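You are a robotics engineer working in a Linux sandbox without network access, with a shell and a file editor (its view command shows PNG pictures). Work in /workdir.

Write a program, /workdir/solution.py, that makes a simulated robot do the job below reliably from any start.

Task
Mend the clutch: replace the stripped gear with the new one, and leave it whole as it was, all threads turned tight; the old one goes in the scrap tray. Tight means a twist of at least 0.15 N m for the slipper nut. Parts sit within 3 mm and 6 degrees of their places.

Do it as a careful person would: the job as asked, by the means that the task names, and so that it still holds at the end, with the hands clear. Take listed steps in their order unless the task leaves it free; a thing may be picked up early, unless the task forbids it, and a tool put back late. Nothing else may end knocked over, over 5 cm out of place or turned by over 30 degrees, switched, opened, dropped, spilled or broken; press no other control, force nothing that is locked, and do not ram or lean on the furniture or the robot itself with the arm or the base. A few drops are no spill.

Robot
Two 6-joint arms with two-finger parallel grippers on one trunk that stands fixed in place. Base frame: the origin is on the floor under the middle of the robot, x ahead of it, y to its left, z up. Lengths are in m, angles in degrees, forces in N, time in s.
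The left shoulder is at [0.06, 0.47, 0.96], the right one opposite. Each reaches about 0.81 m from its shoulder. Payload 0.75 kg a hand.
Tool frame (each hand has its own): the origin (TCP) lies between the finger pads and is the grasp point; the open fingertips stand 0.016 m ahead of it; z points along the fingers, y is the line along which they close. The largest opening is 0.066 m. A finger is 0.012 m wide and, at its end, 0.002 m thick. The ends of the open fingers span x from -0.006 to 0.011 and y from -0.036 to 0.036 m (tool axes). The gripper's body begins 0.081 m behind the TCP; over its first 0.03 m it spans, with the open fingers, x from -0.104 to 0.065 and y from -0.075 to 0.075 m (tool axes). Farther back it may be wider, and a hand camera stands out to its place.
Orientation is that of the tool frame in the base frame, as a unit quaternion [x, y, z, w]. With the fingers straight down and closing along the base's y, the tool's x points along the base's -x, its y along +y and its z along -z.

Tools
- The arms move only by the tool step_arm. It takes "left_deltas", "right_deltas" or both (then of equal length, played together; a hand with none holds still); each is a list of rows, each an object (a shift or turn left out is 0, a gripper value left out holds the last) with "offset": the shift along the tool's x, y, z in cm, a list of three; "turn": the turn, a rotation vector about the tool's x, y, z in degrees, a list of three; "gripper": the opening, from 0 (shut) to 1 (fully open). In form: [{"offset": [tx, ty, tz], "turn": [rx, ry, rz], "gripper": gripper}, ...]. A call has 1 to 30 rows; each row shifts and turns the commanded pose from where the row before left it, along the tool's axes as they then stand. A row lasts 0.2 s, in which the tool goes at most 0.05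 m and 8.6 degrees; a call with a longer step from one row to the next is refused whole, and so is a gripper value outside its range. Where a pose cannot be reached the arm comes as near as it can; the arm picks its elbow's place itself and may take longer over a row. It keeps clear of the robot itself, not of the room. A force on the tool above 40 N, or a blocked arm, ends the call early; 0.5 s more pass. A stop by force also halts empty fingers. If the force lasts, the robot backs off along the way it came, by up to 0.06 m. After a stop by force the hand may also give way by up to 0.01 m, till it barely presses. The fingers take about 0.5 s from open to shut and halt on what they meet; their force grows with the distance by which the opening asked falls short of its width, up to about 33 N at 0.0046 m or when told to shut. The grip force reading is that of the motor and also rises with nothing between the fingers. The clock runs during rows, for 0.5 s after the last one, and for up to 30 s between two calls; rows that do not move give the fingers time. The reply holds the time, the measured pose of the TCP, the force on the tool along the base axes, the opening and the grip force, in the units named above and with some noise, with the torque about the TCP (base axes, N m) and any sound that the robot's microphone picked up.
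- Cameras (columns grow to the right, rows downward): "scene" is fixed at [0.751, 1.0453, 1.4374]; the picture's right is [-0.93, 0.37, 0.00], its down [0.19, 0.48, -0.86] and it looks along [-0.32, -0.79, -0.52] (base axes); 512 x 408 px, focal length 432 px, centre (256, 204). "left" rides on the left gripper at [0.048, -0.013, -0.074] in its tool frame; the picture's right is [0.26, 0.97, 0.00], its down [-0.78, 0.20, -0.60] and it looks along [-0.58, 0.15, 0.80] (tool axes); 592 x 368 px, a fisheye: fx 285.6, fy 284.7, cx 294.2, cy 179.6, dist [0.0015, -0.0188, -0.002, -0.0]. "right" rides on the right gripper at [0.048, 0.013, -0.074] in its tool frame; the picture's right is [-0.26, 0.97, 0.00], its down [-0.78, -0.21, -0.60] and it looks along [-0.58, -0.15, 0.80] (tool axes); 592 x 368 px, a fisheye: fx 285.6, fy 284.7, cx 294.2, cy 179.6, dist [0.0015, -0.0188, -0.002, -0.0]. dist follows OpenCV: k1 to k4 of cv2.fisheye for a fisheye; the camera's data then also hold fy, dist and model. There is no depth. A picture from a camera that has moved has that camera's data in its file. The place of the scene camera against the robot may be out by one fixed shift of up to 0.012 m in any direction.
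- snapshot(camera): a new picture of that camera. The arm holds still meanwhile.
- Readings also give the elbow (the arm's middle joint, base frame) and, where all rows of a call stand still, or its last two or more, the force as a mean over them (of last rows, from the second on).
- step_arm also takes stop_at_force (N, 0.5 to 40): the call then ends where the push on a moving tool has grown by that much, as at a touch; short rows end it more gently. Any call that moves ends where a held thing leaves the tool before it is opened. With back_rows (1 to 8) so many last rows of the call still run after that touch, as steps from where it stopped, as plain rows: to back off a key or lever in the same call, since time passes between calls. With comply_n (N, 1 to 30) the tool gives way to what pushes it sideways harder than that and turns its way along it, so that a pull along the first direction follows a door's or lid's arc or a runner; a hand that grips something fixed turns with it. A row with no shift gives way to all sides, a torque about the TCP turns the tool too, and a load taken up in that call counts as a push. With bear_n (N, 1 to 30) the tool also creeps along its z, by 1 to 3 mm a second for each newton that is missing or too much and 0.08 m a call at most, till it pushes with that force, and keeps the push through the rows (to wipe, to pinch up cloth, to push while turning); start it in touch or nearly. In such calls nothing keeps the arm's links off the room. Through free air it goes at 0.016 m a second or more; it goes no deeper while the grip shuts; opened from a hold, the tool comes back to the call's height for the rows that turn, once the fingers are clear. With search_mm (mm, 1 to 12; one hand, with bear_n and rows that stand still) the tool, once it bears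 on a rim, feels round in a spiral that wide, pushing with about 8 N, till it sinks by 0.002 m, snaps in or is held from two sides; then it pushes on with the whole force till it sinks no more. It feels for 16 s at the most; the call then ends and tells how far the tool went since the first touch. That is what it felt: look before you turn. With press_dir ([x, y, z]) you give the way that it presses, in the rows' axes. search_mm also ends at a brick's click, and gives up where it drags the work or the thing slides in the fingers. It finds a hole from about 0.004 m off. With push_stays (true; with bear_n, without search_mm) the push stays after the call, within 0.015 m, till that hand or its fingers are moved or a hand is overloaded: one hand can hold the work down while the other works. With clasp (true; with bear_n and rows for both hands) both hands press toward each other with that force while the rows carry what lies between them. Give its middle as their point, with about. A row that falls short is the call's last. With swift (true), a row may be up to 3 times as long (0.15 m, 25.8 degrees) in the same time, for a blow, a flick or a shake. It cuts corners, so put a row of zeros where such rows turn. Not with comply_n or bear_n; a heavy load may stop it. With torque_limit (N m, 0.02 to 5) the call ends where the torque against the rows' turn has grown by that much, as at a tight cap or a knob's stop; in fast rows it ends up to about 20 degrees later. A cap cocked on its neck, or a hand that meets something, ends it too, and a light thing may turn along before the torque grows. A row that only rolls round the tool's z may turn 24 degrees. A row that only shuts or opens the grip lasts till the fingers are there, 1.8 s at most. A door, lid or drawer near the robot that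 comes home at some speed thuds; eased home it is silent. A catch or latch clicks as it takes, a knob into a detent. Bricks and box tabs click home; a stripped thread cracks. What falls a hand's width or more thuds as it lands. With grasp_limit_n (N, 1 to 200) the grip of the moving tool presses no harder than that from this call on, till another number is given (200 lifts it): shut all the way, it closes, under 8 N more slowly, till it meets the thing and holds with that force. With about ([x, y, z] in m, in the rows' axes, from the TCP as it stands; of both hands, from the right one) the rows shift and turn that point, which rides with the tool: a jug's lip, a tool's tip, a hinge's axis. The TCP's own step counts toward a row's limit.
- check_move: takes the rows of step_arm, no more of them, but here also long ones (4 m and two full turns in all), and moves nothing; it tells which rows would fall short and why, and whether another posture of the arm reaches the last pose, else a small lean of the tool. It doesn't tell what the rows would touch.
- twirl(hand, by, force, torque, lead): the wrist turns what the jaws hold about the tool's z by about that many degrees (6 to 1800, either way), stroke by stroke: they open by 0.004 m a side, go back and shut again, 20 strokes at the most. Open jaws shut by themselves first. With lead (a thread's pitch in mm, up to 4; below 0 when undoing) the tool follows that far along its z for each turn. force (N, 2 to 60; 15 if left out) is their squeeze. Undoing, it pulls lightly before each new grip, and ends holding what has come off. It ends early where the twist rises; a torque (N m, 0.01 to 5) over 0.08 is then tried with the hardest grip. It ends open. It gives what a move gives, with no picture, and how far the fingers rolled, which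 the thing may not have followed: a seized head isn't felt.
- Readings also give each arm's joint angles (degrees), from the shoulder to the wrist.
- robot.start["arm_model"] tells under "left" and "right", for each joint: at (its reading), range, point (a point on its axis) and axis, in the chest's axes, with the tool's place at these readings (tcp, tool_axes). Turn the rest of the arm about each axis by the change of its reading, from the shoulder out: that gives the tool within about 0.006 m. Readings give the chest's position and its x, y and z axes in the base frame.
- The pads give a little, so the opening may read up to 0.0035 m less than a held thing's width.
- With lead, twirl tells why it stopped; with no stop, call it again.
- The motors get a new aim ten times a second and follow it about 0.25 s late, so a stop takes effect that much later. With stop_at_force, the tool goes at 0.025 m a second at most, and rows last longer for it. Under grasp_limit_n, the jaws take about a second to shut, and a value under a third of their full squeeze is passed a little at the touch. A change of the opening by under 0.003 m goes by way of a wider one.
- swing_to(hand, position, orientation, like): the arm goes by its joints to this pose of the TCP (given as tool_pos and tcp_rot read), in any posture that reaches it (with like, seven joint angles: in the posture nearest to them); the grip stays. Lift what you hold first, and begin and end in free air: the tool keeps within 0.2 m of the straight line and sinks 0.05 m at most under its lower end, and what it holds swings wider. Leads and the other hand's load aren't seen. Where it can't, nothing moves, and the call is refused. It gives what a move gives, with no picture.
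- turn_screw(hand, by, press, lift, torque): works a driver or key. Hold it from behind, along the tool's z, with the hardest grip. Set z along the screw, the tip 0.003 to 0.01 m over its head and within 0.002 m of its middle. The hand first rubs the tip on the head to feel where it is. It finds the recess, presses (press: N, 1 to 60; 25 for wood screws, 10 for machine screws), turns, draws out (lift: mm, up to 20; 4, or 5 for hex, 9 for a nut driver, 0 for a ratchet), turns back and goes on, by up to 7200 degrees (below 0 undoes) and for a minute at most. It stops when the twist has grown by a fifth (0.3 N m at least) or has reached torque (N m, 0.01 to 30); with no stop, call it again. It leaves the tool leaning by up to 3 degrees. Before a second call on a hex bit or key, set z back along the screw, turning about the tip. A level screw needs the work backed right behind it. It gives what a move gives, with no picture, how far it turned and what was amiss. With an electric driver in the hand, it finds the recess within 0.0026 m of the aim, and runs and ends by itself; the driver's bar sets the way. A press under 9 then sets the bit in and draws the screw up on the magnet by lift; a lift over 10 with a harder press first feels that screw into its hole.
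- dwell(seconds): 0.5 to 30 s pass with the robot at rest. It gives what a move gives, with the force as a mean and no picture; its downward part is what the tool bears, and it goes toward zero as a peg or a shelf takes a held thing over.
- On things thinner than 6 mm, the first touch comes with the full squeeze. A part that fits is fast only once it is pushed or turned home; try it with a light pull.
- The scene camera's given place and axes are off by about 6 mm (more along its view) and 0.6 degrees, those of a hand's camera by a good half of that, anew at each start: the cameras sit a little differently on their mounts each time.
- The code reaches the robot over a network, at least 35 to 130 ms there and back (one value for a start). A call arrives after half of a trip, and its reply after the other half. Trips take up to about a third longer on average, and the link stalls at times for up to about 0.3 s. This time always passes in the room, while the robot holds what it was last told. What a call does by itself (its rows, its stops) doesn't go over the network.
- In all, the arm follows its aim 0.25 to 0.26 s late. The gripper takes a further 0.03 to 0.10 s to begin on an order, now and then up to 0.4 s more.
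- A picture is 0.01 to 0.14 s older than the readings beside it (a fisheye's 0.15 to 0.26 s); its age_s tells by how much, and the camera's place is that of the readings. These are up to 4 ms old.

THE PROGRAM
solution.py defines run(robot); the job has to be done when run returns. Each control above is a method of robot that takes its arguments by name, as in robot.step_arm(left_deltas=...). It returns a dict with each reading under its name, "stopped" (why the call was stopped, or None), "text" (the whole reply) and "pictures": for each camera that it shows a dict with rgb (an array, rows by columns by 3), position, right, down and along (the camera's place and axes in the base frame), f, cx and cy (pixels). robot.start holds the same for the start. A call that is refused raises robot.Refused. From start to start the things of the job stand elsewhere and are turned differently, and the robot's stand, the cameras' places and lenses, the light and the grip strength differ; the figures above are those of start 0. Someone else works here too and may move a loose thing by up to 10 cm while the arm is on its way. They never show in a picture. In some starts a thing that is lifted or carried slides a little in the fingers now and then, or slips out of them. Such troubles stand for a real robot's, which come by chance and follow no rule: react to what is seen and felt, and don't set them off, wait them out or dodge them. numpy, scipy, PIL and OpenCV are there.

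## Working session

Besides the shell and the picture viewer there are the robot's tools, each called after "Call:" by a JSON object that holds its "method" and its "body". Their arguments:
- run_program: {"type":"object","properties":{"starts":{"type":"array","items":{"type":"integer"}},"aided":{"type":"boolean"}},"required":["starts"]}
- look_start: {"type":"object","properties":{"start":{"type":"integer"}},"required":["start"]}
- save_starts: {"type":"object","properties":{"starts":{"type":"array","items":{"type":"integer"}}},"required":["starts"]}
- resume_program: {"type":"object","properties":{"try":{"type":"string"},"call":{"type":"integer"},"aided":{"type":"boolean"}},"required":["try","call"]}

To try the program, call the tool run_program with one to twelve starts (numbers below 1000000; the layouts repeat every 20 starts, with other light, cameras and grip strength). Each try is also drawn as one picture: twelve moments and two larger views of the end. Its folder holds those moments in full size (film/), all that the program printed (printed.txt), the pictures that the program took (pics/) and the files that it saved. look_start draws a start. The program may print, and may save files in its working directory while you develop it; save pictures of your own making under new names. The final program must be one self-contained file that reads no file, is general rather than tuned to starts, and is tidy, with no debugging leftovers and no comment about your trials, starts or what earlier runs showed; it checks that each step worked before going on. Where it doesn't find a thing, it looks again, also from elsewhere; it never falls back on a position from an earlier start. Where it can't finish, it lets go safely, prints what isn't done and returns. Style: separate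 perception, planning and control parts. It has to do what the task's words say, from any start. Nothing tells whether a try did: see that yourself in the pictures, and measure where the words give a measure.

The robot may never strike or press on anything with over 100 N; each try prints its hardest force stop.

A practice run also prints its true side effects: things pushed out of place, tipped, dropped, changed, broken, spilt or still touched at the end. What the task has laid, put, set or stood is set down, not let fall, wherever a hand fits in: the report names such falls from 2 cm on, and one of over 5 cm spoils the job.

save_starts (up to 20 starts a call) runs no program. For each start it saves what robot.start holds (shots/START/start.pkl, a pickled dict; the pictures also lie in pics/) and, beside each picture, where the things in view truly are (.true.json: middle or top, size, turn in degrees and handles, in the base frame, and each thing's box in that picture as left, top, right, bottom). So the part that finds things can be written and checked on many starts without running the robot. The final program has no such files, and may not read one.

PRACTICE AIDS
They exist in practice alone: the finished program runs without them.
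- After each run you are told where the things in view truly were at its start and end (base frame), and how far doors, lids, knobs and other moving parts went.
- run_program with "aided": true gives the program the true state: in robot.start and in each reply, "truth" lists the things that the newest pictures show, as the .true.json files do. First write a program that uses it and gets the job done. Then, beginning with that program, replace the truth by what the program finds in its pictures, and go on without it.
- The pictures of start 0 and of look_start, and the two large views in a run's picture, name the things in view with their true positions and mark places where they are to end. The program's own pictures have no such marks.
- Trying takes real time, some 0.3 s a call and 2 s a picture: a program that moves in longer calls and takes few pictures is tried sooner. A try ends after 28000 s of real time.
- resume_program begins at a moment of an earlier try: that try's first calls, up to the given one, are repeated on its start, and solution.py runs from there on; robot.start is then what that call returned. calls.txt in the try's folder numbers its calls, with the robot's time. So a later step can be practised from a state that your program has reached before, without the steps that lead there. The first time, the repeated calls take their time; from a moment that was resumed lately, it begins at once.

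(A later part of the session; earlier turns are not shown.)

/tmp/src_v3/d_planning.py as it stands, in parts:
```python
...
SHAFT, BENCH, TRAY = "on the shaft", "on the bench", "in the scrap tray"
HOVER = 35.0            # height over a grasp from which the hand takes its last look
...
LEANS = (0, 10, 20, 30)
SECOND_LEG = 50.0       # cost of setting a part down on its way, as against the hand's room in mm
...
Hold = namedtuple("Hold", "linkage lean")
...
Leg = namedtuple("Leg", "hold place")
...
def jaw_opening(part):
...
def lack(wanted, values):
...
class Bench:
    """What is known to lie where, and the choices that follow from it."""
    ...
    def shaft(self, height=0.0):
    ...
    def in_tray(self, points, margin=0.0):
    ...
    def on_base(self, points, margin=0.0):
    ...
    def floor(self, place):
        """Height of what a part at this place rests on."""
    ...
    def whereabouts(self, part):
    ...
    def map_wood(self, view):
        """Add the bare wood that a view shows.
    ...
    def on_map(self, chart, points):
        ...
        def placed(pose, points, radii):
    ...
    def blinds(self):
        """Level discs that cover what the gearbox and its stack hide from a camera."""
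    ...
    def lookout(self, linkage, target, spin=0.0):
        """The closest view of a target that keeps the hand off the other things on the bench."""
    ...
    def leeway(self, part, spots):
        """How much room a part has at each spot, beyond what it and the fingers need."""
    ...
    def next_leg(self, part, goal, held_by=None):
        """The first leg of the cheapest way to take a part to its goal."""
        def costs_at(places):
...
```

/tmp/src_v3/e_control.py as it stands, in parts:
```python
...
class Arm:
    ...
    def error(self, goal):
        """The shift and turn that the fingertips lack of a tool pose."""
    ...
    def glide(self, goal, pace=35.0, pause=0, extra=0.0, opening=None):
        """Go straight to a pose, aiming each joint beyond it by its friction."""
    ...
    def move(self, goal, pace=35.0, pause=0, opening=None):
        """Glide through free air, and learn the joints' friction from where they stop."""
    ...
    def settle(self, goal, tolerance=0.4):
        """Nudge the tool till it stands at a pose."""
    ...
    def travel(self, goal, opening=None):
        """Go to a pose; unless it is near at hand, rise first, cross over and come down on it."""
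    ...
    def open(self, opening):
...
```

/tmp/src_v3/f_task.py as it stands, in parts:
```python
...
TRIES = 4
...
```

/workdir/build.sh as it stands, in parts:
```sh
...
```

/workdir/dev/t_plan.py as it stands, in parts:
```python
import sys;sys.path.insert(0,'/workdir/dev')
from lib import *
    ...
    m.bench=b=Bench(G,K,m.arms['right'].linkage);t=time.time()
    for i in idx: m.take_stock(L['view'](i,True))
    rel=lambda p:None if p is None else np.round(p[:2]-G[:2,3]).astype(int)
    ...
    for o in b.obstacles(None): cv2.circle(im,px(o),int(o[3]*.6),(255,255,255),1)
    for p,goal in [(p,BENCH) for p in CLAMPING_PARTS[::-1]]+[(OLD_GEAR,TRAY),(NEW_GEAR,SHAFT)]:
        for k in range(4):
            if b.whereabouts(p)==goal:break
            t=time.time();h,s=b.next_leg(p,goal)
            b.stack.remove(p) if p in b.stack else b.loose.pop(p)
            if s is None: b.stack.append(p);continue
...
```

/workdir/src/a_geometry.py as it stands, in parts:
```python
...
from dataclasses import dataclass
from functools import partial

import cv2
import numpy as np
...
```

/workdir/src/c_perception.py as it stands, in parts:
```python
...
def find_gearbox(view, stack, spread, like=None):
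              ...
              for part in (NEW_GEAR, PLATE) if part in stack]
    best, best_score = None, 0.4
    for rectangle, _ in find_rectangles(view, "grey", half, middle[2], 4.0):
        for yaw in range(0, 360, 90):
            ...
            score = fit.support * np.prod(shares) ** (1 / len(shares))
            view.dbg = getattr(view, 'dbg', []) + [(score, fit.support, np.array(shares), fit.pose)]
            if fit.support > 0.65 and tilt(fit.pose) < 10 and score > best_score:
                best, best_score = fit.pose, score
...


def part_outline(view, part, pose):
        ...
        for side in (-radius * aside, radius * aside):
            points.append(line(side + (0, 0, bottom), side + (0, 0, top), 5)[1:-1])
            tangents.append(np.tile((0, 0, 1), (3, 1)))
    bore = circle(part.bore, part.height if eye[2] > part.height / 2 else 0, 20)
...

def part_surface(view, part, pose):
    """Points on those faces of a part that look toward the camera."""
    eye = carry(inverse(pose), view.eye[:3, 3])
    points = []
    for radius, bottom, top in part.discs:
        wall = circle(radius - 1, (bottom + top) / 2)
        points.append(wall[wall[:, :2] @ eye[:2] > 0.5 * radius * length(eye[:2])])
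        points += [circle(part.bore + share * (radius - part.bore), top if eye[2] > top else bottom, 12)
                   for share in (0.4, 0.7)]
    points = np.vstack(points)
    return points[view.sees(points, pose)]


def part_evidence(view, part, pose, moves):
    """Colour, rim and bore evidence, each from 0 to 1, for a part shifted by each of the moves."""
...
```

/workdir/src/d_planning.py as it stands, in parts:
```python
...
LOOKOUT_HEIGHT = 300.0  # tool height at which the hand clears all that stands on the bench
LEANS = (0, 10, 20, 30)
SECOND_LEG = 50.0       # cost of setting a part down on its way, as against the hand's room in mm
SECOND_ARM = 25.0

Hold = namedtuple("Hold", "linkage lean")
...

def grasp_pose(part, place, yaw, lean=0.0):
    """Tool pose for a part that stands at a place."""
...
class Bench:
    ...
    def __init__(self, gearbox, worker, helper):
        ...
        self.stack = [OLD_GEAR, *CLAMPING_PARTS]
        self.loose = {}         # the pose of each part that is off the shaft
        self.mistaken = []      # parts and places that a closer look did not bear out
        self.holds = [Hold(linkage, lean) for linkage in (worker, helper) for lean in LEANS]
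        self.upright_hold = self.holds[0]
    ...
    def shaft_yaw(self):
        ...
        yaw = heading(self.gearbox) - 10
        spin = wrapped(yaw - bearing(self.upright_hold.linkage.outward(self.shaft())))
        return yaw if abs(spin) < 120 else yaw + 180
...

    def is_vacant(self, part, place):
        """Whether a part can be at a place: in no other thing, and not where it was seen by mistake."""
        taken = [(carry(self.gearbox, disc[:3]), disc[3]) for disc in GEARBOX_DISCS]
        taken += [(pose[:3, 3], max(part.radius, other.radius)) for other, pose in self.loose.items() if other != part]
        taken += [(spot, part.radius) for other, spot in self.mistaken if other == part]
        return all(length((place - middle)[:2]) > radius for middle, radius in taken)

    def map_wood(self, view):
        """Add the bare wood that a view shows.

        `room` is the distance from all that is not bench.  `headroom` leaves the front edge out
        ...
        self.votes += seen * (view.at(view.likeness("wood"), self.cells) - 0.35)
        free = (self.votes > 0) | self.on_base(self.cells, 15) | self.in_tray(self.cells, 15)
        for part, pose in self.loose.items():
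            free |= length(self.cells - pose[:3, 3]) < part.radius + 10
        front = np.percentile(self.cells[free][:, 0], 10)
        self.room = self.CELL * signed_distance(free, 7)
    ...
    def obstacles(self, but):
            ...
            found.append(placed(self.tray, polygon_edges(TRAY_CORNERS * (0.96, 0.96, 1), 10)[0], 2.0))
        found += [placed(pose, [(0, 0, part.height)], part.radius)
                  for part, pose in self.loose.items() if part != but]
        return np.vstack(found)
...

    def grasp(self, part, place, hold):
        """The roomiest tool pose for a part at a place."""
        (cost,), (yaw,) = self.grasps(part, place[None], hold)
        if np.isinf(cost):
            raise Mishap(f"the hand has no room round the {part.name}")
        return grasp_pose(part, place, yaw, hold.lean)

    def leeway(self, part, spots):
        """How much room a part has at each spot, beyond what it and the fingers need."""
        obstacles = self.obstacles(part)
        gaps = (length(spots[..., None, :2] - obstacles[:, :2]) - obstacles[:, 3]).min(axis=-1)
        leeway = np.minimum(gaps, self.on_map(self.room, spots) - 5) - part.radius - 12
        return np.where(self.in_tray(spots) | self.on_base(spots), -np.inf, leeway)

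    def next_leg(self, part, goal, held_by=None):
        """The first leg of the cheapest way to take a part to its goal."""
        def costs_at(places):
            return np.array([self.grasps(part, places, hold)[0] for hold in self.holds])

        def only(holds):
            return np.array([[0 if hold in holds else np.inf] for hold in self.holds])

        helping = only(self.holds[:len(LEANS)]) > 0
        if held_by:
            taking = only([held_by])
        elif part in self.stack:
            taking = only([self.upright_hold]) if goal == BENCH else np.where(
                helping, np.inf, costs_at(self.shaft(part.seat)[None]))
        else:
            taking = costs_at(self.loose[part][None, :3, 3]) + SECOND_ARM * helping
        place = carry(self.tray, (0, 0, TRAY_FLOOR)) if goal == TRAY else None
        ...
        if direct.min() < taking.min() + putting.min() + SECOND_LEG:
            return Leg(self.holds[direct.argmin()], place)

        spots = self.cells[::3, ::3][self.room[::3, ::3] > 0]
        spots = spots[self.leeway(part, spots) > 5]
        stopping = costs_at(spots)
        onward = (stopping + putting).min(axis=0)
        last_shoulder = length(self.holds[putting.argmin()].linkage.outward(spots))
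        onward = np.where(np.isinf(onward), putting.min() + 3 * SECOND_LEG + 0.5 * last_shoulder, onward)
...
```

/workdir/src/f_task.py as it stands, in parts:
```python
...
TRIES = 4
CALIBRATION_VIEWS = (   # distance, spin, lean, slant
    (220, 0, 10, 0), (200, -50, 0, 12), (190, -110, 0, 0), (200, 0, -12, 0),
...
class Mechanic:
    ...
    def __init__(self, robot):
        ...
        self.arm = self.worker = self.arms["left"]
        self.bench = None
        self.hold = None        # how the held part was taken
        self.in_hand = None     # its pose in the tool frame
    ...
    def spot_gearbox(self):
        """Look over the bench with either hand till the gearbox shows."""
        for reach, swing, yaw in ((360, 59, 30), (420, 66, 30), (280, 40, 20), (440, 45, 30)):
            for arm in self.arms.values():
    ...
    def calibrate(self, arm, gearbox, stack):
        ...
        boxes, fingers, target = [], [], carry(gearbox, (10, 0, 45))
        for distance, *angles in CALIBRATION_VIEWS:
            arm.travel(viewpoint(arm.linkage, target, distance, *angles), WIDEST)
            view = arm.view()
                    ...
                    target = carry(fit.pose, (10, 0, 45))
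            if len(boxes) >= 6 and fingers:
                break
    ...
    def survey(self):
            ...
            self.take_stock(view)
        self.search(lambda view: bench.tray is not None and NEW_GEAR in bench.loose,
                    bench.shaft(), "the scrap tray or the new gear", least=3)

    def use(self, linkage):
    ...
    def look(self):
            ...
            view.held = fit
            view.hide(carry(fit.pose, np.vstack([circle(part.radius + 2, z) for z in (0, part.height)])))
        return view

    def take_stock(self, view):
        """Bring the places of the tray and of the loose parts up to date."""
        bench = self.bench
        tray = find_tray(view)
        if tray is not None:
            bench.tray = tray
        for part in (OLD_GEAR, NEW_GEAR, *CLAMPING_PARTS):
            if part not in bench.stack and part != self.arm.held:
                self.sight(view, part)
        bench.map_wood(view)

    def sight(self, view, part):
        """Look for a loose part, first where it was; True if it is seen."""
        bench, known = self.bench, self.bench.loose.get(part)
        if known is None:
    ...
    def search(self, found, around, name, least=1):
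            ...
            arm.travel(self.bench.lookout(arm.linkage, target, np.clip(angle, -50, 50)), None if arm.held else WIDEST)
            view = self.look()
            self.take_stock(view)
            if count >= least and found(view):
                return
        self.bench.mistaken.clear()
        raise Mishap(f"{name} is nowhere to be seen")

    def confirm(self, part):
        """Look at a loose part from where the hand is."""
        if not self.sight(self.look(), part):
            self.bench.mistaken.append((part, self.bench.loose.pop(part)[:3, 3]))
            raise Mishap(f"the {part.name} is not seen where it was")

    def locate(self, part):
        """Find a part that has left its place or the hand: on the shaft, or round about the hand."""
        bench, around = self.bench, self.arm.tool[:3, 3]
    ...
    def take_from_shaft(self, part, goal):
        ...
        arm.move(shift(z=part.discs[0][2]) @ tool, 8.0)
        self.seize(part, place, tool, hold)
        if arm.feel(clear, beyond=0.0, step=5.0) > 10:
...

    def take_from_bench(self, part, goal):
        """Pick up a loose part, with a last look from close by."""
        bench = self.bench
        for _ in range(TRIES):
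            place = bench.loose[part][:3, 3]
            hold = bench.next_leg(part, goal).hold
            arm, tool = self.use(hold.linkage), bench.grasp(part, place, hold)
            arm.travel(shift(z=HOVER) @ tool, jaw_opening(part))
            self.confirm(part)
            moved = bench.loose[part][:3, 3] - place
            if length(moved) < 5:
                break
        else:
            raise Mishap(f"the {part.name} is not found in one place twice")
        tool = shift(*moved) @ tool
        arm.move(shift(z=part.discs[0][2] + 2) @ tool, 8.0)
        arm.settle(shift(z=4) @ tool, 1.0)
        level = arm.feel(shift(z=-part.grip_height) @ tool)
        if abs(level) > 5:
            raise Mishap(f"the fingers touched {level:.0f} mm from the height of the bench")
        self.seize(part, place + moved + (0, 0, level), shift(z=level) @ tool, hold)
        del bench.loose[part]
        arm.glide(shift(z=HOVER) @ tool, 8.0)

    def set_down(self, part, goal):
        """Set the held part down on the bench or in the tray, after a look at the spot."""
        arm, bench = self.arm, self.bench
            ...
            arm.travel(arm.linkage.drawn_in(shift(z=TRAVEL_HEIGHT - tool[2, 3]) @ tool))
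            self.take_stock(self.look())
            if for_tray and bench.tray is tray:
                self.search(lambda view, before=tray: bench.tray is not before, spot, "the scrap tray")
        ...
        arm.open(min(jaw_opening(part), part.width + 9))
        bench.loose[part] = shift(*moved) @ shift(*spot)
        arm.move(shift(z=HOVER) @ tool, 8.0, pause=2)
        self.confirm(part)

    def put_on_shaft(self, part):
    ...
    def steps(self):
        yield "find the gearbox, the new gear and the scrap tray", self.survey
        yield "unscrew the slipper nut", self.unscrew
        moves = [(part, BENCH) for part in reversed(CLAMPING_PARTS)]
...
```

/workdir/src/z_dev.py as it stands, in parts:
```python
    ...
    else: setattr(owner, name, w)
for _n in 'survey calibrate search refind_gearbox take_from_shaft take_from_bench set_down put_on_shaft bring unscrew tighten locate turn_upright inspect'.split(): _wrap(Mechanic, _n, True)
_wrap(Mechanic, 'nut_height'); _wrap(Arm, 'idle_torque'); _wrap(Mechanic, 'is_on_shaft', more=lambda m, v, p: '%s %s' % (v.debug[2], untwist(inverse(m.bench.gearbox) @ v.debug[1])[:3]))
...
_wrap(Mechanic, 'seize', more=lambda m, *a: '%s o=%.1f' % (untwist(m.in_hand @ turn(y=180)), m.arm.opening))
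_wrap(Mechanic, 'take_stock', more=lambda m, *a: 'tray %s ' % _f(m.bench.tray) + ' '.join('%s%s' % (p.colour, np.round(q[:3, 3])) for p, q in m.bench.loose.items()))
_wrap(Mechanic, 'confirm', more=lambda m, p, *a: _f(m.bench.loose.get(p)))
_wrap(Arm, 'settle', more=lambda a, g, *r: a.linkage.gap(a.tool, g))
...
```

```bash
cd /workdir && cat > /tmp/e.py <<'E'
import sys; sys.path.insert(0,'/workdir/dev')
from ed import *
sub('c','best, best_score = None, 0.4\n','best, best_score = None, 0.48 if like is None else 0.3\n')
sub('c',"""            view.dbg = getattr(view, 'dbg', []) + [(score, fit.support, np.array(shares), fit.pose)]
""",'')
sub('a','from functools import partial\n','from functools import partial\nfrom itertools import cycle, islice\n')
# ---- planning
sub('d','''LEANS = (0, 10, 20, 30)
''','''LEANS = (0, 10, 20, 30)
RIGHTING_LEAN = 45      # a toppled part is taken leaning back, and set down leaning forward by this much
WORK_RADIUS = 240.0     # how far from the shaft parts are set down
''')
sub('d','''def grasp_pose(part, place, yaw, lean=0.0):''','''def is_toppled(stance):
    return tilt(stance) > 10


def grasp_pose(part, place, yaw, lean=0.0):''')
sub('d','# the pose of each part that is off the shaft','# the stance of each part that is off the shaft')
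fn('d','whereabouts','''
    def has(self, part, goal):
        """Whether a part is at its goal."""
        if part not in self.loose:
            return goal == SHAFT and part in self.stack
        stance = self.loose[part]
        return not is_toppled(stance) and goal == (TRAY if self.in_tray(stance[:3, 3], 8 - TRAY_HALF) else BENCH)
''')
fn('d','is_vacant','''
    def is_vacant(self, part, place):
        """Whether a part can be at a place: in no other thing, and not where it was seen by mistake."""
        taken = [(carry(self.gearbox, disc[:3]), disc[3]) for disc in GEARBOX_DISCS]
        taken += [(stance[:3, 3], max(part.radius, other.radius)) for other, stance in self.loose.items() if other != part]
        taken += [(spot, part.radius + 5) for other, spot in self.mistaken if other == part]
        in_rim = part.radius < 10 and self.in_tray(place, 3) and not self.in_tray(place, -7)
        return (not in_rim and self.on_map(self.headroom, place) > -15
                and all(length((place - middle)[:2]) > radius for middle, radius in taken))
''')
fn('d','grasps','''
    def grasps(self, part, places, hold, yaws=np.arange(-180, 180, 12)):
        """For each place, the cost of the roomiest grasp of a part there, and the hand's yaw."""
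        obstacles, linkage = self.obstacles(part), hold.linkage
        finger = np.vstack([FINGER_OUTLINE, polygon_edges(FINGER_OUTLINE, 1, closed=False)[0], FINGER_ROOT])
        finger = finger + (0, jaw_opening(part) / 2, 0)
        hand = np.vstack([finger, finger * (1, -1, 1), HAND_BODY])
        costs = np.full((len(yaws), len(places)), np.inf)
        for row, yaw in zip(costs, yaws):
            tool = grasp_pose(part, np.zeros(3), yaw, hold.lean)
            spin = np.abs(wrapped(yaw - bearing(linkage.outward(places).T)))
            stretch = linkage.stretch(shift(z=HOVER) @ tool, places)
            able = (spin < (70 if hold.lean else 165)) & (stretch < 0.97) & (stretch > min(0.02 * hold.lean, 0.55))
            if not able.any():
                continue
            points = places[able, None] + carry(tool, hand)
            gaps = np.full(points.shape[:2], np.inf)
            for x, y, top, radius in obstacles:
                beside = np.hypot(points[..., 0] - x, points[..., 1] - y) - radius
                gaps = np.minimum(gaps, np.maximum(beside, points[..., 2] - top))
            gaps = (gaps - 0.05 * (FINGERTIP[2] - hand[:, 2])).min(axis=1)
            crowding = lack(20 + 0.25 * np.minimum(points[..., 2], 100), self.on_map(self.headroom, points)).max(axis=1)
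            cost = 3 * lack(8, gaps) + crowding * (1 + crowding / 15) + 0.04 * spin[able] + 0.3 * abs(hold.lean)
            row[able] = np.where(gaps > 1, cost, np.inf)
        return costs.min(axis=0), yaws[costs.argmin(axis=0)]
''')
fn('d','grasp','''
    def grasp(self, part, place, hold):
        """The roomiest tool pose for a part at a place."""
        (cost,), (yaw,) = self.grasps(part, place[None], hold)
        if np.isinf(cost):
            raise Mishap(f"the hand has no room round the {part.name}")
        return grasp_pose(part, place, yaw, hold.lean)

    def pick(self, part, goal):
        """How to take a loose part: the hold with which it is to be carried, the tool's pose and its own."""
        stance = self.loose[part]
        place = stance[:3, 3]
        if not is_toppled(stance):
            hold = self.next_leg(part, goal).hold
            tool = self.grasp(part, place, hold)
            return hold, tool, shift(*place) @ turn(z=heading(tool) + 180)
        tip, either_way = tilt(stance), len(part.discs) == 1
        yaws = bearing(stance[:, 2]) + np.arange(0, 360, 12 if tip > 170 else 180 if either_way or tip < 45 else 360)
        options = []
        for hold in self.holds + [Hold(linkage, -lean) for linkage, lean in self.holds if lean and tip > 45]:
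            (cost,), (yaw,) = self.grasps(part, place[None], hold, yaws)
            options.append((cost + 2 * hold.lean + SECOND_LEG * (hold.linkage is not self.worker), yaw, hold))
        cost, yaw, hold = min(options, key=lambda option: option[0])
        if np.isinf(cost):
            raise Mishap(f"no hand has a way to take the toppled {part.name}")
        pose = part.pose(shift(*place) @ turn(z=yaw) @ turn(y=tip) if tip > 45 else stance)
        ahead = (carry(pose, (0, 0, part.discs[0][2] / 2)) - place)[2] * np.tan(np.radians(hold.lean))
        tool = shift(*(0.7 * ahead * turn(z=yaw)[:3, 0])) @ grasp_pose(part, place, yaw, hold.lean)
        return Hold(hold.linkage, RIGHTING_LEAN if tip > 45 else hold.lean), tool, pose
''')
sub('d','''        self.holds = [Hold''','''        self.worker = worker
        self.holds = [Hold''')
sub('d','self.upright_hold.linkage.outward','self.worker.outward')
sub('d','''        def costs_at(places):
            return np.array([self.grasps(part, places, hold)[0] for hold in self.holds])

        def only(holds):
            return np.array([[0 if hold in holds else np.inf] for hold in self.holds])

        helping = only(self.holds[:len(LEANS)]) > 0
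        if held_by:
            taking = only([held_by])
        elif part in self.stack:
            taking = only([self.upright_hold]) if''','''        def costs_at(places):
            return np.array([self.grasps(part, places, hold)[0] for hold in holds])

        def only(one):
            return np.array([[0 if hold == one else np.inf] for hold in holds])

        holds = self.holds + [held_by] * (held_by is not None)
        helping = np.array([[hold.linkage is not self.worker] for hold in holds])
        if held_by:
            taking = only(held_by)
        elif part in self.stack:
            taking = only(self.upright_hold) if''')
sub('d','only([self.upright_hold])','only(self.upright_hold)')
sub('d','Leg(self.holds[','Leg(holds[',9)
sub('d','length(self.holds[putting','length(holds[putting')
sub('d','''        spots = spots[self.leeway(part, spots) > 5]''','''        spots = spots[(self.leeway(part, spots) > 5) & (length(spots - self.shaft()) < WORK_RADIUS)]''')
sub('d','''        free = (self.votes > 0) | self.on_base(self.cells, 15) | self.in_tray(self.cells, 15)
        for part, pose in self.loose.items():
            free |= length(self.cells - pose[:3, 3]) < part.radius + 10
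''','''        for part, stance in self.loose.items():
            self.votes[length(self.cells - stance[:3, 3]) < part.radius + 10] = 0.2
        free = (self.votes > 0) | self.on_base(self.cells, 15) | self.in_tray(self.cells, 15)
''')
sub('d','''        found += [placed(pose, [(0, 0, part.height)], part.radius)
                  for part, pose in self.loose.items() if part != but]''','''        found += [placed(shift(*stance[:3, 3]), [(0, 0, part.height)], part.radius)
                  for part, stance in self.loose.items() if part != but]''')
# ---- task
sub('f','''CALIBRATION_VIEWS = (''','''LOOKOUTS = ((360, 59, 30), (420, 66, 30), (280, 40, 20), (440, 45, 30))     # reach, swing, yaw
CALIBRATION_VIEWS = (''')
sub('f','((360, 59, 30), (420, 66, 30), (280, 40, 20), (440, 45, 30)):','islice(self.lookouts, len(LOOKOUTS)):')
sub('f','''        self.bench = None
''','''        self.lookouts = cycle(LOOKOUTS)
        self.bench = None
        self.strays = set()     # parts that went missing, and may lie any way up
''')
sub('f','''        for distance, *angles in CALIBRATION_VIEWS:
''','''        for count, (distance, *angles) in enumerate(CALIBRATION_VIEWS):
''')
sub('f','if len(boxes) >= 6 and fingers:','if len(boxes) >= 6 and fingers or count > 0 and not boxes:')
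sub('f','np.vstack([circle(part.radius + 2, z) for z in (0, part.height)])','part.rims(2.0)')
fn('f','take_stock','''
    def take_stock(self, view):
        """Bring the places of the tray and of the loose parts up to date."""
        bench = self.bench
        tray = find_tray(view)
        if tray is not None:
            bench.tray = tray
        for part in (OLD_GEAR, NEW_GEAR, *CLAMPING_PARTS):
            if part in bench.loose:
                self.sight(view, part, bench.loose[part], 12)
            elif part not in bench.stack and part != self.arm.held:
                self.sight(view, part, view.eye, 280)
        bench.map_wood(view)
''')
fn('f','sight','''
    def sight(self, view, part, near, radius):
        """Look for a loose part within a radius of a pose; True if it is seen."""
        bench = self.bench
        for stance in find_part(view, part, near[:2, 3], radius, bench.floor, bench.blinds(), part in self.strays):
            if bench.is_vacant(part, stance[:3, 3]):
                bench.loose[part] = stance
                return True
        return False
''')
fn('f','confirm','''
    def confirm(self, part):
        """Look at a loose part from where the hand is; True if it is about where it was."""
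        bench = self.bench
        if not self.sight(self.look(), part, bench.loose[part], 25):
            bench.mistaken.append((part, bench.loose.pop(part)[:3, 3]))
        return part in bench.loose
''')
fn('f','locate','''
    def locate(self, part, around):
        """Search for a loose part, and believe a find only when it shows from above as well."""
        def found(_):
            if part not in bench.loose:
                return False
            first = bench.loose[part][:3, 3]
            self.arm.travel(bench.lookout(self.arm.linkage, first, 25))
            return self.confirm(part) and length(bench.loose[part][:3, 3] - first) < 10

        bench = self.bench
        self.search(found, around, f"the {part.name}")

    def recover(self, part):
        """Find a part that has left its place or the hand: on the shaft, or round about the hand."""
        bench, around = self.bench, self.arm.tool[:3, 3]
        if length((around - bench.shaft())[:2]) < 30 and self.is_on_shaft(self.over_shaft(WIDEST), part):
            bench.stack.append(part)
        else:
            self.strays.add(part)
            self.locate(part, around)
''')
sub('f','''        self.search(lambda view: bench.tray is not None and NEW_GEAR in bench.loose,
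                    bench.shaft(), "the scrap tray or the new gear", least=3)
''','''        self.search(lambda view: bench.tray is not None, bench.shaft(), "the scrap tray", least=3)
        self.locate(NEW_GEAR, bench.loose.get(NEW_GEAR, gearbox)[:3, 3])
''')
fn('f','seize','''
    def seize(self, part, hold, tool, pose):
        """Close on a part that has a pose, and note how it lies in the hand."""
        arm = self.arm
        arm.settle(tool, 0.6)
        arm.grip(part)
        self.hold, self.in_hand = hold, inverse(arm.tool) @ pose
        self.in_hand[1, 3] = 0
''')
sub('f','self.seize(part, place, tool, hold)','self.seize(part, hold, tool, shift(*place) @ turn(z=heading(tool) + 180))')
fn('f','take_from_bench','''
    def take_from_bench(self, part, goal):
        """Pick up a loose part, with a last look from close by."""
        bench = self.bench
        for _ in range(TRIES):
            hold, planned, _ = bench.pick(part, goal)
            arm = self.use(hold.linkage)
            arm.travel(shift(z=HOVER) @ planned, jaw_opening(part))
            if not self.confirm(part):
                raise Mishap(f"the {part.name} is not seen where it was")
            again, tool, pose = bench.pick(part, goal)
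            if again.linkage is arm.linkage and length((tool - planned)[:3, 3]) < 8:
                break
        else:
            raise Mishap(f"the {part.name} is not found in one place twice")
        if length(arm.error(tool)[3:]) > 5:
            arm.move(shift(z=HOVER) @ tool)
        arm.move(shift(z=carry(pose, part.rims())[:, 2].max() - bench.loose[part][2, 3] + 2) @ tool, 8.0)
        arm.settle(shift(z=4) @ tool, 1.0)
        level = arm.feel(shift(z=-part.grip_height) @ tool)
        if abs(level) > 5:
            raise Mishap(f"the fingers touched {level:.0f} mm from the height of the bench")
        self.seize(part, again, shift(z=level) @ tool, shift(z=level) @ pose)
        del bench.loose[part]
        arm.glide(shift(z=HOVER) @ tool, 8.0)
''')
sub('f','''        tool = shift(*moved) @ tool
        arm.travel(shift(z=HOVER) @ tool)
''','''        spot = spot + (*moved, 0)
        tool = shift(*(spot - part.stance(tool @ self.in_hand)[:3, 3])) @ tool
        arm.travel(shift(z=HOVER) @ tool)
''')
sub('f','''        bench.loose[part] = shift(*moved) @ shift(*spot)
        arm.move(shift(z=HOVER) @ tool, 8.0, pause=2)
        self.confirm(part)
''','''        bench.loose[part] = shift(*spot)
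        bench.mistaken.clear()
        arm.move(shift(z=HOVER) @ tool, 8.0, pause=2)
        if self.hold.lean == RIGHTING_LEAN:
            arm.travel(bench.lookout(arm.linkage, spot), WIDEST)
        if not self.confirm(part):
            raise Mishap(f"the {part.name} is not seen where it was set down")
''')
fn('f','bring','''
    def bring(self, part, goal, all_the_way=True):
        """Take a part to its goal, or to where one hold can finish the way, by way of the bench if need be."""
        bench = self.bench
        if part not in bench.stack and part not in bench.loose:
            self.recover(part)
        for _ in range(2 * TRIES):
            if bench.has(part, goal) or not all_the_way and bench.next_leg(part, goal).place is None:
                return
            if part in bench.stack:
                self.take_from_shaft(part, goal)
            else:
                self.take_from_bench(part, goal)
            if goal == SHAFT and self.hold == bench.upright_hold:
                self.put_on_shaft(part)
            else:
                self.set_down(part, goal)
        raise Mishap(f"the {part.name} does not get {goal}")
''')
sub('f','''        yield "unscrew the slipper nut"''','''        yield "lay the new gear ready", partial(self.bring, NEW_GEAR, SHAFT, all_the_way=False)
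        yield "unscrew the slipper nut"''')
sub('z',"locate turn_upright","locate recover")
sub('z',"""'%s%s' % (p.colour, np.round(q[:3, 3]))""","""'%s(%d,%d%s)' % (p.colour[:3], q[0, 3], q[1, 3], ' t%d' % tilt(q) if tilt(q) > 5 else '')""")
sub('z',"_f(m.bench.loose.get(p)))","_f(m.bench.loose.get(p)) + (' t%d a%d' % (tilt(m.bench.loose[p]), bearing(m.bench.loose[p][:, 2])) if p in m.bench.loose and tilt(m.bench.loose[p]) > 5 else ''))")
E
python /tmp/e.py; python - <<'E'
s=open('/workdir/dev/t_plan.py').read()
s=s.replace("for p,goal in [(p,BENCH)","for n,(p,goal) in enumerate([(NEW_GEAR,SHAFT)]+[(p,BENCH)").replace("(NEW_GEAR,SHAFT)]:","(NEW_GEAR,SHAFT)]):").replace("b.whereabouts(p)==goal","b.has(p,goal)").replace("            b.stack.remove(p)","            if n==0 and s is None: break\n            b.stack.remove(p)")
open('/workdir/dev/t_plan.py','w').write(s)
E
python dev/t_plan.py 018_start50 018_start51 018_start58 018_start49 018_start48 018_start63 2>&1 | cut -c1-260
```

```text
018_start50 [366. 110.] tray [   8 -240] new [ 128 -202] 3.5s
  white r30 [ -20 -125] y60 c9  brass l0 [115  40] y-36 c0  black l0 [115 -20] y-72 c1  red l0 [-80  25] y-60 c0  blue l0 [-65  85] y-108 c9  tan l30 [   8 -240] y-72 c21 0.1s
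018_start51 [365. 114.] tray [  14 -286] new [ -29 -158] 5.0s
  white l10 [ -20 -125] y-60 c3  brass l0 [ 85 100] y-36 c0  black l0 [115  55] y-36 c0  red l0 [-20 100] y-48 c0  blue l0 [115 -20] y-72 c1  tan l20 [  55 -170] y-60 c6  tan r0 [  14 -286] y48 c0 0.1s
018_start58 [363.  57.] tray [  54 -232] new [ -59 -176] 3.3s
  white l20 [115  70] y-48 c6  brass l0 [100  10] y-24 c1  black l0 [-65  85] y-84 c1  red l0 [-80  25] y-60 c0  blue l0 [-65 -95] y-60 c0  tan l20 [  10 -125] y-48 c6  tan r0 [  54 -232] y60 c1 0.1s
018_start49 [344.  63.] tray [ -18 -261] new [129 -89] 3.6s
  white l30 [ 40 130] y-36 c9  brass l0 [-35 115] y-48 c0  black l0 [115  25] y-36 c0  red l0 [100  70] y-36 c0  blue l0 [-65 160] y-60 c0  tan l0 [ -50 -110] y-60 c0  tan r0 [ -18 -261] y24 c1 0.1s
018_start48 [320. 114.] tray [ 101 -281] new [121 -93] 3.2s
  white l20 [  -5 -125] y-60 c6  brass l0 [115  55] y-36 c0  black l0 [-65 -95] y-72 c0  red l0 [115 -20] y-72 c1  blue l0 [ -65 -170] y-72 c0  tan l10 [  85 -140] y-60 c3  tan r0 [ 101 -281] y132 c4 0.1s
018_start63 [370. 103.] tray [ -48 -260] new [  82 -196] 3.6s
  white r0 [ -35 -125] y48 c0  brass l0 [100  85] y-60 c1  black l0 [115  25] y0 c2  red l0 [-65  85] y-84 c1  blue l0 [100 -20] y24 c3  tan l30 [ -48 -260] y-60 c21 0.1s
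```

```bash
cd /workdir && cat > /tmp/e.py <<'E'
import sys; sys.path.insert(0,'/workdir/dev')
from ed import *
sub('f','''            arm.move(shift(z=HOVER) @ tool)
''','''            arm.travel(shift(z=HOVER) @ tool)
''')
sub('f','''            self.take_stock(self.look())
            if for_tray''','''            view = self.look()
            self.take_stock(view)
            for other in [] if for_tray else list(bench.loose):
                self.sight(view, other, shift(*spot), other.radius + part.radius + 12)
            if for_tray''')
E
python /tmp/e.py; cat > dev/x_topple.py <<'E'
def _tilt(part):
    name = {'spring': 'slipper spring'}.get(part.name, part.name)
    return [t['tilt'] for t in _S['truth'] if t['name'] == name]
def _experiment(m):
    m.survey(); m.unscrew(); a = m.arm; b = m.bench
    def topple(part):
        for lean in (-38, -33, -28, -23) if part == PLATE else (-30, -25, -20):
            place = b.loose[part][:3, 3]
            try: tool = b.grasp(part, place, Hold(a.linkage, lean)); break
            except Mishap: pass
        else: return print('cannot topple', part.name)
        def pick(p, g):
            place = b.loose[p][:3, 3]; t = grasp_pose(p, place, heading(tool) + 180, lean)
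            return Hold(a.linkage, RIGHTING_LEAN), t, shift(*place) @ turn(z=heading(t) + 180)
        b.pick = pick
        try: m.take_from_bench(part, BENCH)
        finally: del b.pick
        m.strays.add(part); m.set_down(part, BENCH)
    for part in (NUT, RETAINER, SPRING, PLATE):
        if not m.attempt(partial(m.bring, part, BENCH)): break
        try: topple(part)
        except Mishap as e: print('topple:', e)
        print('toppled', part.name, _tilt(part))
        ok = m.attempt(partial(m.bring, part, BENCH))
        print('righted', part.name, ok, _tilt(part))
    m.attempt(a.rest)
E
./build.sh dev dev/x_topple.py
```

```text
(no output)
```

Call:
{"method": "run_program", "body": {"starts": [62,60], "aided": true}}

```text
start 62: the program ran to its end; ended at 727 s after 604 calls; force stops 0; side effects: none; picture: runs/019_start62/film.png
truly, at the start (base frame, m): new gear middle [0.292, 0.009, 0.854], turned 17.0 degrees; pressure plate middle [0.318, 0.16, 0.925], turned -90.0 degrees; slipper spring middle [0.318, 0.16, 0.938], turned -90.0 degrees; slipper nut middle [0.318, 0.16, 0.958], turned -90.0 degrees; stripped gear middle [0.318, 0.16, 0.915], turned -90.0 degrees; scrap tray top [0.293, -0.114, 0.854], turned -68.0 degrees; steering wheel middle [0.516, 0.306, 1.002], turned to 0.0 degrees (shut 0.0, open 35.0); steering trim knob middle [0.557, 0.318, 1.043], turned to -0.0 degrees (shut -90.0, open 90.0); transmitter power switch middle [0.557, 0.367, 1.042], slid to 0.0 (shut 0.0, open 0.008); gearbox middle [0.328, 0.16, 0.906], turned -90.0 degrees; radio transmitter middle [0.56, 0.332, 0.966], turned -90.0 degrees; throttle trigger middle [0.56, 0.359, 0.951], turned to -0.0 degrees (shut 0.0, open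 24.0); yellow-ringed spare front wheel middle [0.51, 0.2, 0.867], turned -90.0 degrees; truing lever middle [0.576, 0.053, 1.005], turned to -0.0 degrees (shut 0.0, open 28.0); clutch leaflet middle [0.34, 0.637, 0.983], turned -82.0 degrees; truer arbor middle [0.583, 0.03, 0.92], turned to -0.0 degrees (shut 0.0, open 360.0)
truly, at the end (base frame, m): new gear middle [0.292, 0.009, 0.854], turned 17.0 degrees; pressure plate middle [0.43, 0.098, 0.856], turned 133.0 degrees; slipper spring middle [0.356, 0.273, 0.858], turned 175.0 degrees; spring retainer middle [0.434, 0.187, 0.854], turned 27.0 degrees; slipper nut middle [0.42, 0.244, 0.855], turned 169.0 degrees; stripped gear middle [0.318, 0.161, 0.915], turned -89.0 degrees; scrap tray top [0.293, -0.114, 0.854], turned -68.0 degrees; steering wheel middle [0.516, 0.306, 1.002], turned to 0.0 degrees (shut 0.0, open 35.0); steering trim knob middle [0.557, 0.318, 1.043], turned to -0.0 degrees (shut -90.0, open 90.0); gearbox middle [0.328, 0.16, 0.906], turned -90.0 degrees; throttle trigger middle [0.56, 0.359, 0.951], turned to -0.0 degrees (shut 0.0, open 24.0); radio transmitter middle [0.56, 0.332, 0.966], turned -90.0 degrees; clutch leaflet middle [0.355, 0.652, 0.983], turned -79.0 degrees; scrap tray middle [0.293, -0.114, 0.86], turned -68.0 degrees; yellow-ringed spare front wheel middle [0.51, 0.2, 0.867], turned -90.0 degrees
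truly, parts that move: steering wheel turns from 0 (shut) to 35 (open) degrees: 0 at the start, 0 to 0 on the way, 0 at the end; steering trim knob turns from -90 (shut) to 90 (open) degrees: -0 at the start, -0 to -0 on the way, -0 at the end; transmitter power switch slides from 0 (shut) to 8 (open) mm: 0 at the start, 0 to 0 on the way, 0 at the end; throttle trigger turns from 0 (shut) to 24 (open) degrees: -0 at the start, -0 to -0 on the way, -0 at the end; truing lever turns from 0 (shut) to 28 (open) degrees: -0 at the start, -0 to -0 on the way, -0 at the end; truer arbor turns from 0 (shut) to 360 (open) degrees: -0 at the start, -0 to -0 on the way, -0 at the end; truer switch slides from 0 (shut) to 12 (open) mm: 0 at the start, 0 to 0 on the way, 0 at the end
198 toppled slipper nut [90]
255 righted slipper nut True [180]
341 toppled spring retainer [90]
398 righted spring retainer True [0]
512 toppled spring [90]
512 righted spring True [90]
601 toppled pressure plate [0]
601 righted pressure plate True [0]

start 60: the program ran to its end; ended at 787 s after 669 calls; force stops 0; side effects: none; picture: runs/019_start60/film.png
truly, at the start (base frame, m): new gear middle [0.405, -0.009, 0.854], turned 28.0 degrees; pressure plate middle [0.318, 0.16, 0.925], turned -90.0 degrees; slipper spring middle [0.318, 0.16, 0.938], turned -90.0 degrees; slipper nut middle [0.318, 0.16, 0.958], turned -90.0 degrees; stripped gear middle [0.318, 0.16, 0.915], turned -90.0 degrees; scrap tray top [0.288, -0.122, 0.854], turned -76.0 degrees; steering wheel middle [0.516, 0.306, 1.002], turned to 0.0 degrees (shut 0.0, open 35.0); steering trim knob middle [0.557, 0.318, 1.043], turned to -0.0 degrees (shut -90.0, open 90.0); transmitter power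 switch middle [0.557, 0.367, 1.042], slid to 0.0 (shut 0.0, open 0.008); gearbox middle [0.328, 0.16, 0.906], turned -90.0 degrees; radio transmitter middle [0.56, 0.332, 0.966], turned -90.0 degrees; yellow-ringed spare front wheel middle [0.51, 0.2, 0.867], turned -90.0 degrees; clutch leaflet middle [0.335, 0.569, 0.983], turned -92.0 degrees; truing lever middle [0.576, 0.053, 1.005], turned to -0.0 degrees (shut 0.0, open 28.0); truer arbor middle [0.583, 0.03, 0.92], turned to -0.0 degrees (shut 0.0, open 360.0)
truly, at the end (base frame, m): new gear middle [0.405, -0.009, 0.854], turned 28.0 degrees; pressure plate middle [0.416, 0.246, 0.856], turned -151.0 degrees; spring retainer middle [0.445, 0.201, 0.854], turned 163.0 degrees; slipper nut middle [0.425, 0.214, 0.855], turned -52.0 degrees; stripped gear middle [0.318, 0.16, 0.915], turned -90.0 degrees; scrap tray top [0.288, -0.122, 0.854], turned -76.0 degrees; steering wheel middle [0.516, 0.306, 1.002], turned to 0.0 degrees (shut 0.0, open 35.0); clutch leaflet middle [0.335, 0.569, 0.983], turned -92.0 degrees; gearbox middle [0.328, 0.16, 0.906], turned -90.0 degrees; steering trim knob middle [0.557, 0.318, 1.043], turned to -0.0 degrees (shut -90.0, open 90.0); radio transmitter middle [0.56, 0.332, 0.966], turned -90.0 degrees; yellow-ringed spare front wheel middle [0.514, 0.199, 0.867], turned -90.0 degrees; scrap tray middle [0.288, -0.122, 0.86], turned -76.0 degrees; red charging lead middle [0.573, 0.535, 0.853]; truing lever middle [0.576, 0.053, 1.005], turned to -0.0 degrees (shut 0.0, open 28.0); black charging lead middle [0.576, 0.542, 0.854]
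truly, parts that move: steering wheel turns from 0 (shut) to 35 (open) degrees: 0 at the start, 0 to 0 on the way, 0 at the end; steering trim knob turns from -90 (shut) to 90 (open) degrees: -0 at the start, -0 to -0 on the way, -0 at the end; transmitter power switch slides from 0 (shut) to 8 (open) mm: 0 at the start, 0 to 0 on the way, 0 at the end; truing lever turns from 0 (shut) to 28 (open) degrees: -0 at the start, -0 to -0 on the way, -0 at the end; truer arbor turns from 0 (shut) to 360 (open) degrees: -0 at the start, -0 to -0 on the way, -0 at the end; truer switch slides from 0 (shut) to 12 (open) mm: 0 at the start, 0 to 0 on the way, 0 at the end; throttle trigger turns from 0 (shut) to 24 (open) degrees: -0 at the start, -0 to -0 on the way, -0 at the end
220 toppled slipper nut [90]
223 Setback: the slipper nut is not seen where it was.
239 righted slipper nut True [90]
322 topple: the left hand stays 10.4 mm off its goal
322 toppled spring retainer [75]
439 righted spring retainer True [180]
550 toppled spring [90]
550 righted spring True [90]
666 topple: the left hand stays 2.3 mm off its goal
666 toppled pressure plate [0]
666 righted pressure plate True [0]
```

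```bash
cd /workdir && cat > dev/t_top.py <<'E'
import sys;sys.path.insert(0,'/workdir/dev')
from lib import *
from multiprocessing import Pool
def job(run):
    L=newlog(run);rows=[]
    for i,r in enumerate(L['views']):
        if r['gearbox'] is None or 'survey' in r['where']: continue
        v=L['view'](i,True);T=truepos(L,i)
        b=Bench(L['G'],L['K']['left'],L['K']['right']);b.tray=r['tray'];b.stack=[BYNAME[n] for n in r['stack']]
        if r['held']: v.hide(carry(v.tool@r['in_hand'],BYNAME[r['held']].rims(2)))
        for n,p in NAMES.items():
            t,listed=T.get(p,(0,False))
            if not listed or t[2]>20 or r['held']==p.name or p==NEW_GEAR or length(t-v.eye[:3,3])>340: continue
            if v.sees(circle(p.radius+2)+t,discs=b.blinds()).mean()<.95: continue
            c=part_candidates(v,p,t[:2],20,b.blinds());spot=np.append(c[0] if c else t[:2],b.floor(t))
            f=fit_part(v,p,shift(*spot),LYING_SPREAD,5);ev=v.debug[2];g=fit_toppled(v,p,spot)
            s=(p.radius+10)*286/length(t-v.eye[:3,3])*2;z=120/s;c0=v.project(t)
            M=np.float32([[z,0,60-c0[0]*z],[0,z,60-c0[1]*z]])
            im=np.uint8(np.clip(cv2.warpAffine(v.rgb[...,::-1],M,(120,120),flags=cv2.INTER_CUBIC),0,255)).copy()
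            for q in v.project(carry(g.pose,part_outline(v,p,g.pose)[0][0]))[::2]: cv2.circle(im,tuple(np.int32(M[:,:2]@q+M[:,2])),1,(0,255,0),-1)
            rows.append((p.name,v.truth[n]['tilt'],f.support,g.support,label(im,'%d %d %d%s'%(v.truth[n]['tilt'],100*f.support,100*g.support,'' if c else ' X')),run,i,ev))
    return rows
if __name__=='__main__':
    R=sum(Pool(2).map(job,[r[5:] for g in sys.argv[1:] for r in sorted(glob.glob('runs/'+g))],1),[])
    ims=[];blank=np.zeros((120,120,3),np.uint8)
    for p in BYNAME:
        up=sorted([r for r in R if r[0]==p and r[1]%180<3],key=lambda r:r[2]-r[3]);top=sorted([r for r in R if r[0]==p and r[1]%180>=3],key=lambda r:r[3]-r[2])
        if up or top: ims+=([r[4] for r in top[::1+len(top)//10]]+[blank]*9)[:9]+([r[4] for r in up]+[blank]*3)[:3]
        print(p,len(up),len(top))
    mont(ims,'/tmp/m.png',12,1)
E
python dev/t_top.py '019*' '017*' | tr '\n' ';'; grep "TRUTH.*\(leaflet\|wheel\)" runs/019*/trace.txt | cut -c1-130
```

```text
stripped gear 0 1;new gear 0 0;pressure plate 5 0;spring 10 6;spring retainer 19 4;slipper nut 24 7;runs/019_start60/trace.txt: 419  515.4       TRUTH v41 yellow-ringed spare front wheel [514. 199.  17.] tilt 0
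runs/019_start62/trace.txt: 512  616.2       TRUTH v44 clutch leaflet [355. 652. 133.] tilt 0
```

View /tmp/m.png

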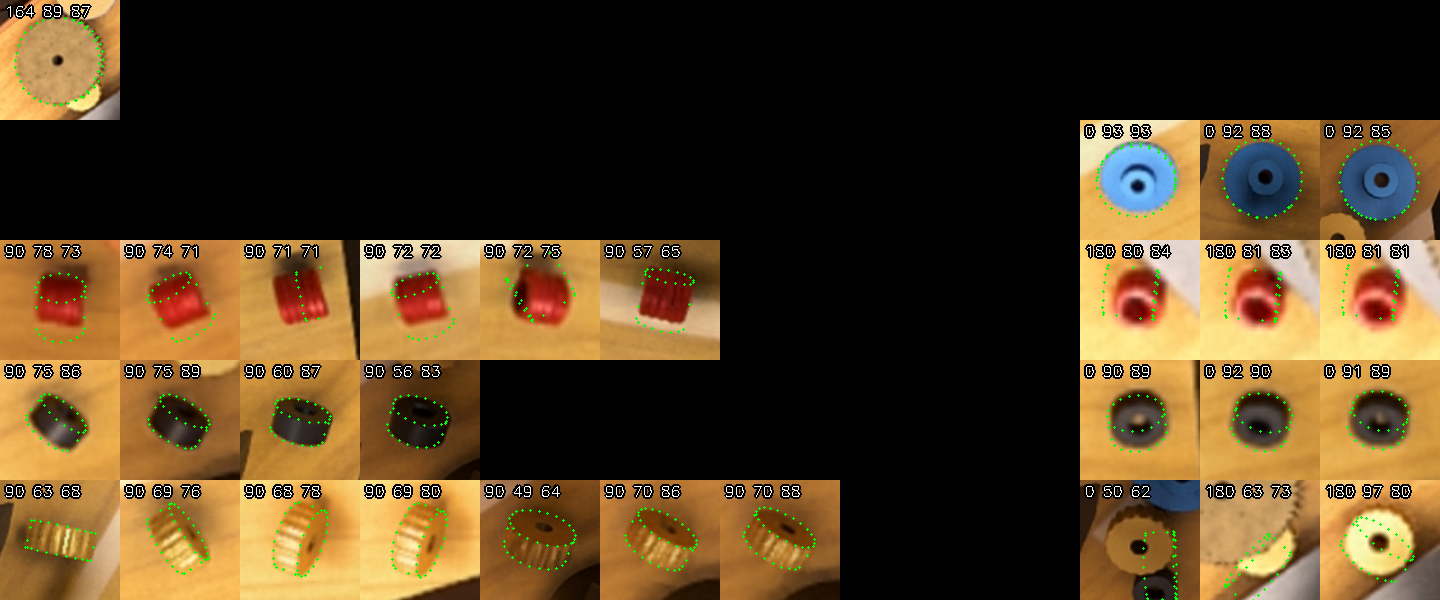

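```bash
cd /workdir && cat > /tmp/e.py <<'E'
import sys; sys.path.insert(0,'/workdir/dev')
from ed import *
fn('c','part_surface','''
def part_surface(view, part, pose):
    """Points on those faces of a part that look toward the camera."""
    eye = carry(inverse(pose), view.eye[:3, 3])
    edge_on = abs(unit(eye)[2]) < 0.4
    points = []
    for radius, bottom, top in part.discs:
        wall = np.vstack([circle(radius - 1, z) for z in np.linspace(bottom, top, 5 if edge_on else 3)[1:-1]])
        points.append(wall[wall[:, :2] @ eye[:2] > 0.5 * radius * length(eye[:2])])
        points += [circle(part.bore + share * (radius - part.bore), top if eye[2] > top else bottom, 12)
                   for share in (0.4, 0.7) if not edge_on]
    points = np.vstack(points)
    return points[view.sees(points, pose)]
''')
sub('c','''side + (0, 0, top), 5)[1:-1])
            tangents.append(np.tile((0, 0, 1), (3, 1)))''','''side + (0, 0, top), 2 + (top - bottom) // 2)[1:-1])
            tangents.append(np.tile((0, 0, 1), (len(points[-1]), 1)))''')
E
python /tmp/e.py; python dev/t_top.py '019*' '017*' >/dev/null; python -c "
import cv2;im=cv2.imread('/tmp/m.png');cv2.imwrite('/tmp/m.png',im[240:])"; cat > /tmp/t.py <<'E'
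import sys; sys.path.insert(0,'/workdir/dev')
from lib import *
L=newlog('019_start62');K=L['K']['left']
print([t for t in L['start']['truth'] if 'leaflet' in t['name']][0])
for c in L['calls']:
    if 440<=c['n']<=512 and 'settle' not in c['where'] and 'feel' not in c['where']: print(c['n'],c['where'][:10],np.round(c['q']),np.round(c['tool'][:3,3]),np.round(carry(c['tool'],(0,0,-200))),np.round(c['F']))
E
python /tmp/t.py | cut -c1-200
```

```text
{'name': 'clutch leaflet', 'centre': [0.34, 0.637, 0.983], 'size': [0.42, 0.193, 0.265], 'yaw': -82.0, 'tilt': 0, 'foot_top_z': [0.85, 1.115]}
461 bring/set_ [ 37.   3. 118.  -1.  63.   3.] [325. 271.  55.] [327. 272. 255.] [ 0.  0. -4.]
463 take_from_ [ 37.  -0. 115.  -0.  70.   3.] [322. 269.  90.] [326. 273. 289.] [ 1.  0. -3.]
464 take_from_ [ 37.  -4. 106.   1.  82.   4.] [321. 267. 154.] [327. 272. 354.] [ 1.  0. -2.]
465 take_from_ [ 31.  15.  86.  10. 111.  23.] [330. 265. 155.] [431. 250. 327.] [-6.  3. -1.]
466 take_from_ [30. 22. 97.  9. 94. 18.] [332. 271.  52.] [431. 254. 226.] [ 0. -0.  2.]
468 take_from_ [31. 23. 98.  8. 91. 19.] [332. 271.  34.] [431. 252. 207.] [ 0. -0.  2.]
483 take_from_ [31. 21. 97.  8. 94. 19.] [330. 271.  52.] [429. 252. 225.] [ 0. -0. -4.]
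484 set_down [31. 19. 94.  9. 99. 20.] [329. 267.  87.] [429. 252. 260.] [ 0. -1. -4.]
485 set_down [ 31.  15.  86.  12. 111.  22.] [328. 261. 155.] [431. 251. 326.] [ 1.  0. -3.]
486 set_down [   8.   -2.  115.   48.   76. -103.] [372. 279. 160.] [382. 423. 299.] [ 5. -0.  1.]
488 set_down [   9.    9.  123.   55.   64. -120.] [371. 276.  59.] [382. 419. 199.] [1. 1. 4.]
489 set_down [   9.   12.  125.   57.   61. -124.] [371. 278.  33.] [383. 420. 173.] [ 0. -1.  4.]
508 set_down [   8.    9.  123.   54.   64. -119.] [368. 280.  57.] [383. 422. 198.] [ 1.  0. -3.]
509 set_down [   8.    4.  122.   51.   68. -112.] [366. 281.  92.] [380. 422. 232.] [ 0.  0. -4.]
510 set_down [   9.   -3.  116.   47.   76. -102.] [364. 280. 154.] [378. 422. 295.] [ 0. -0. -4.]
511 set_down [ 35.  -7. 107.  -2.  84.   5.] [323. 290. 165.] [322. 289. 365.] [ 5. -2.  1.]
```

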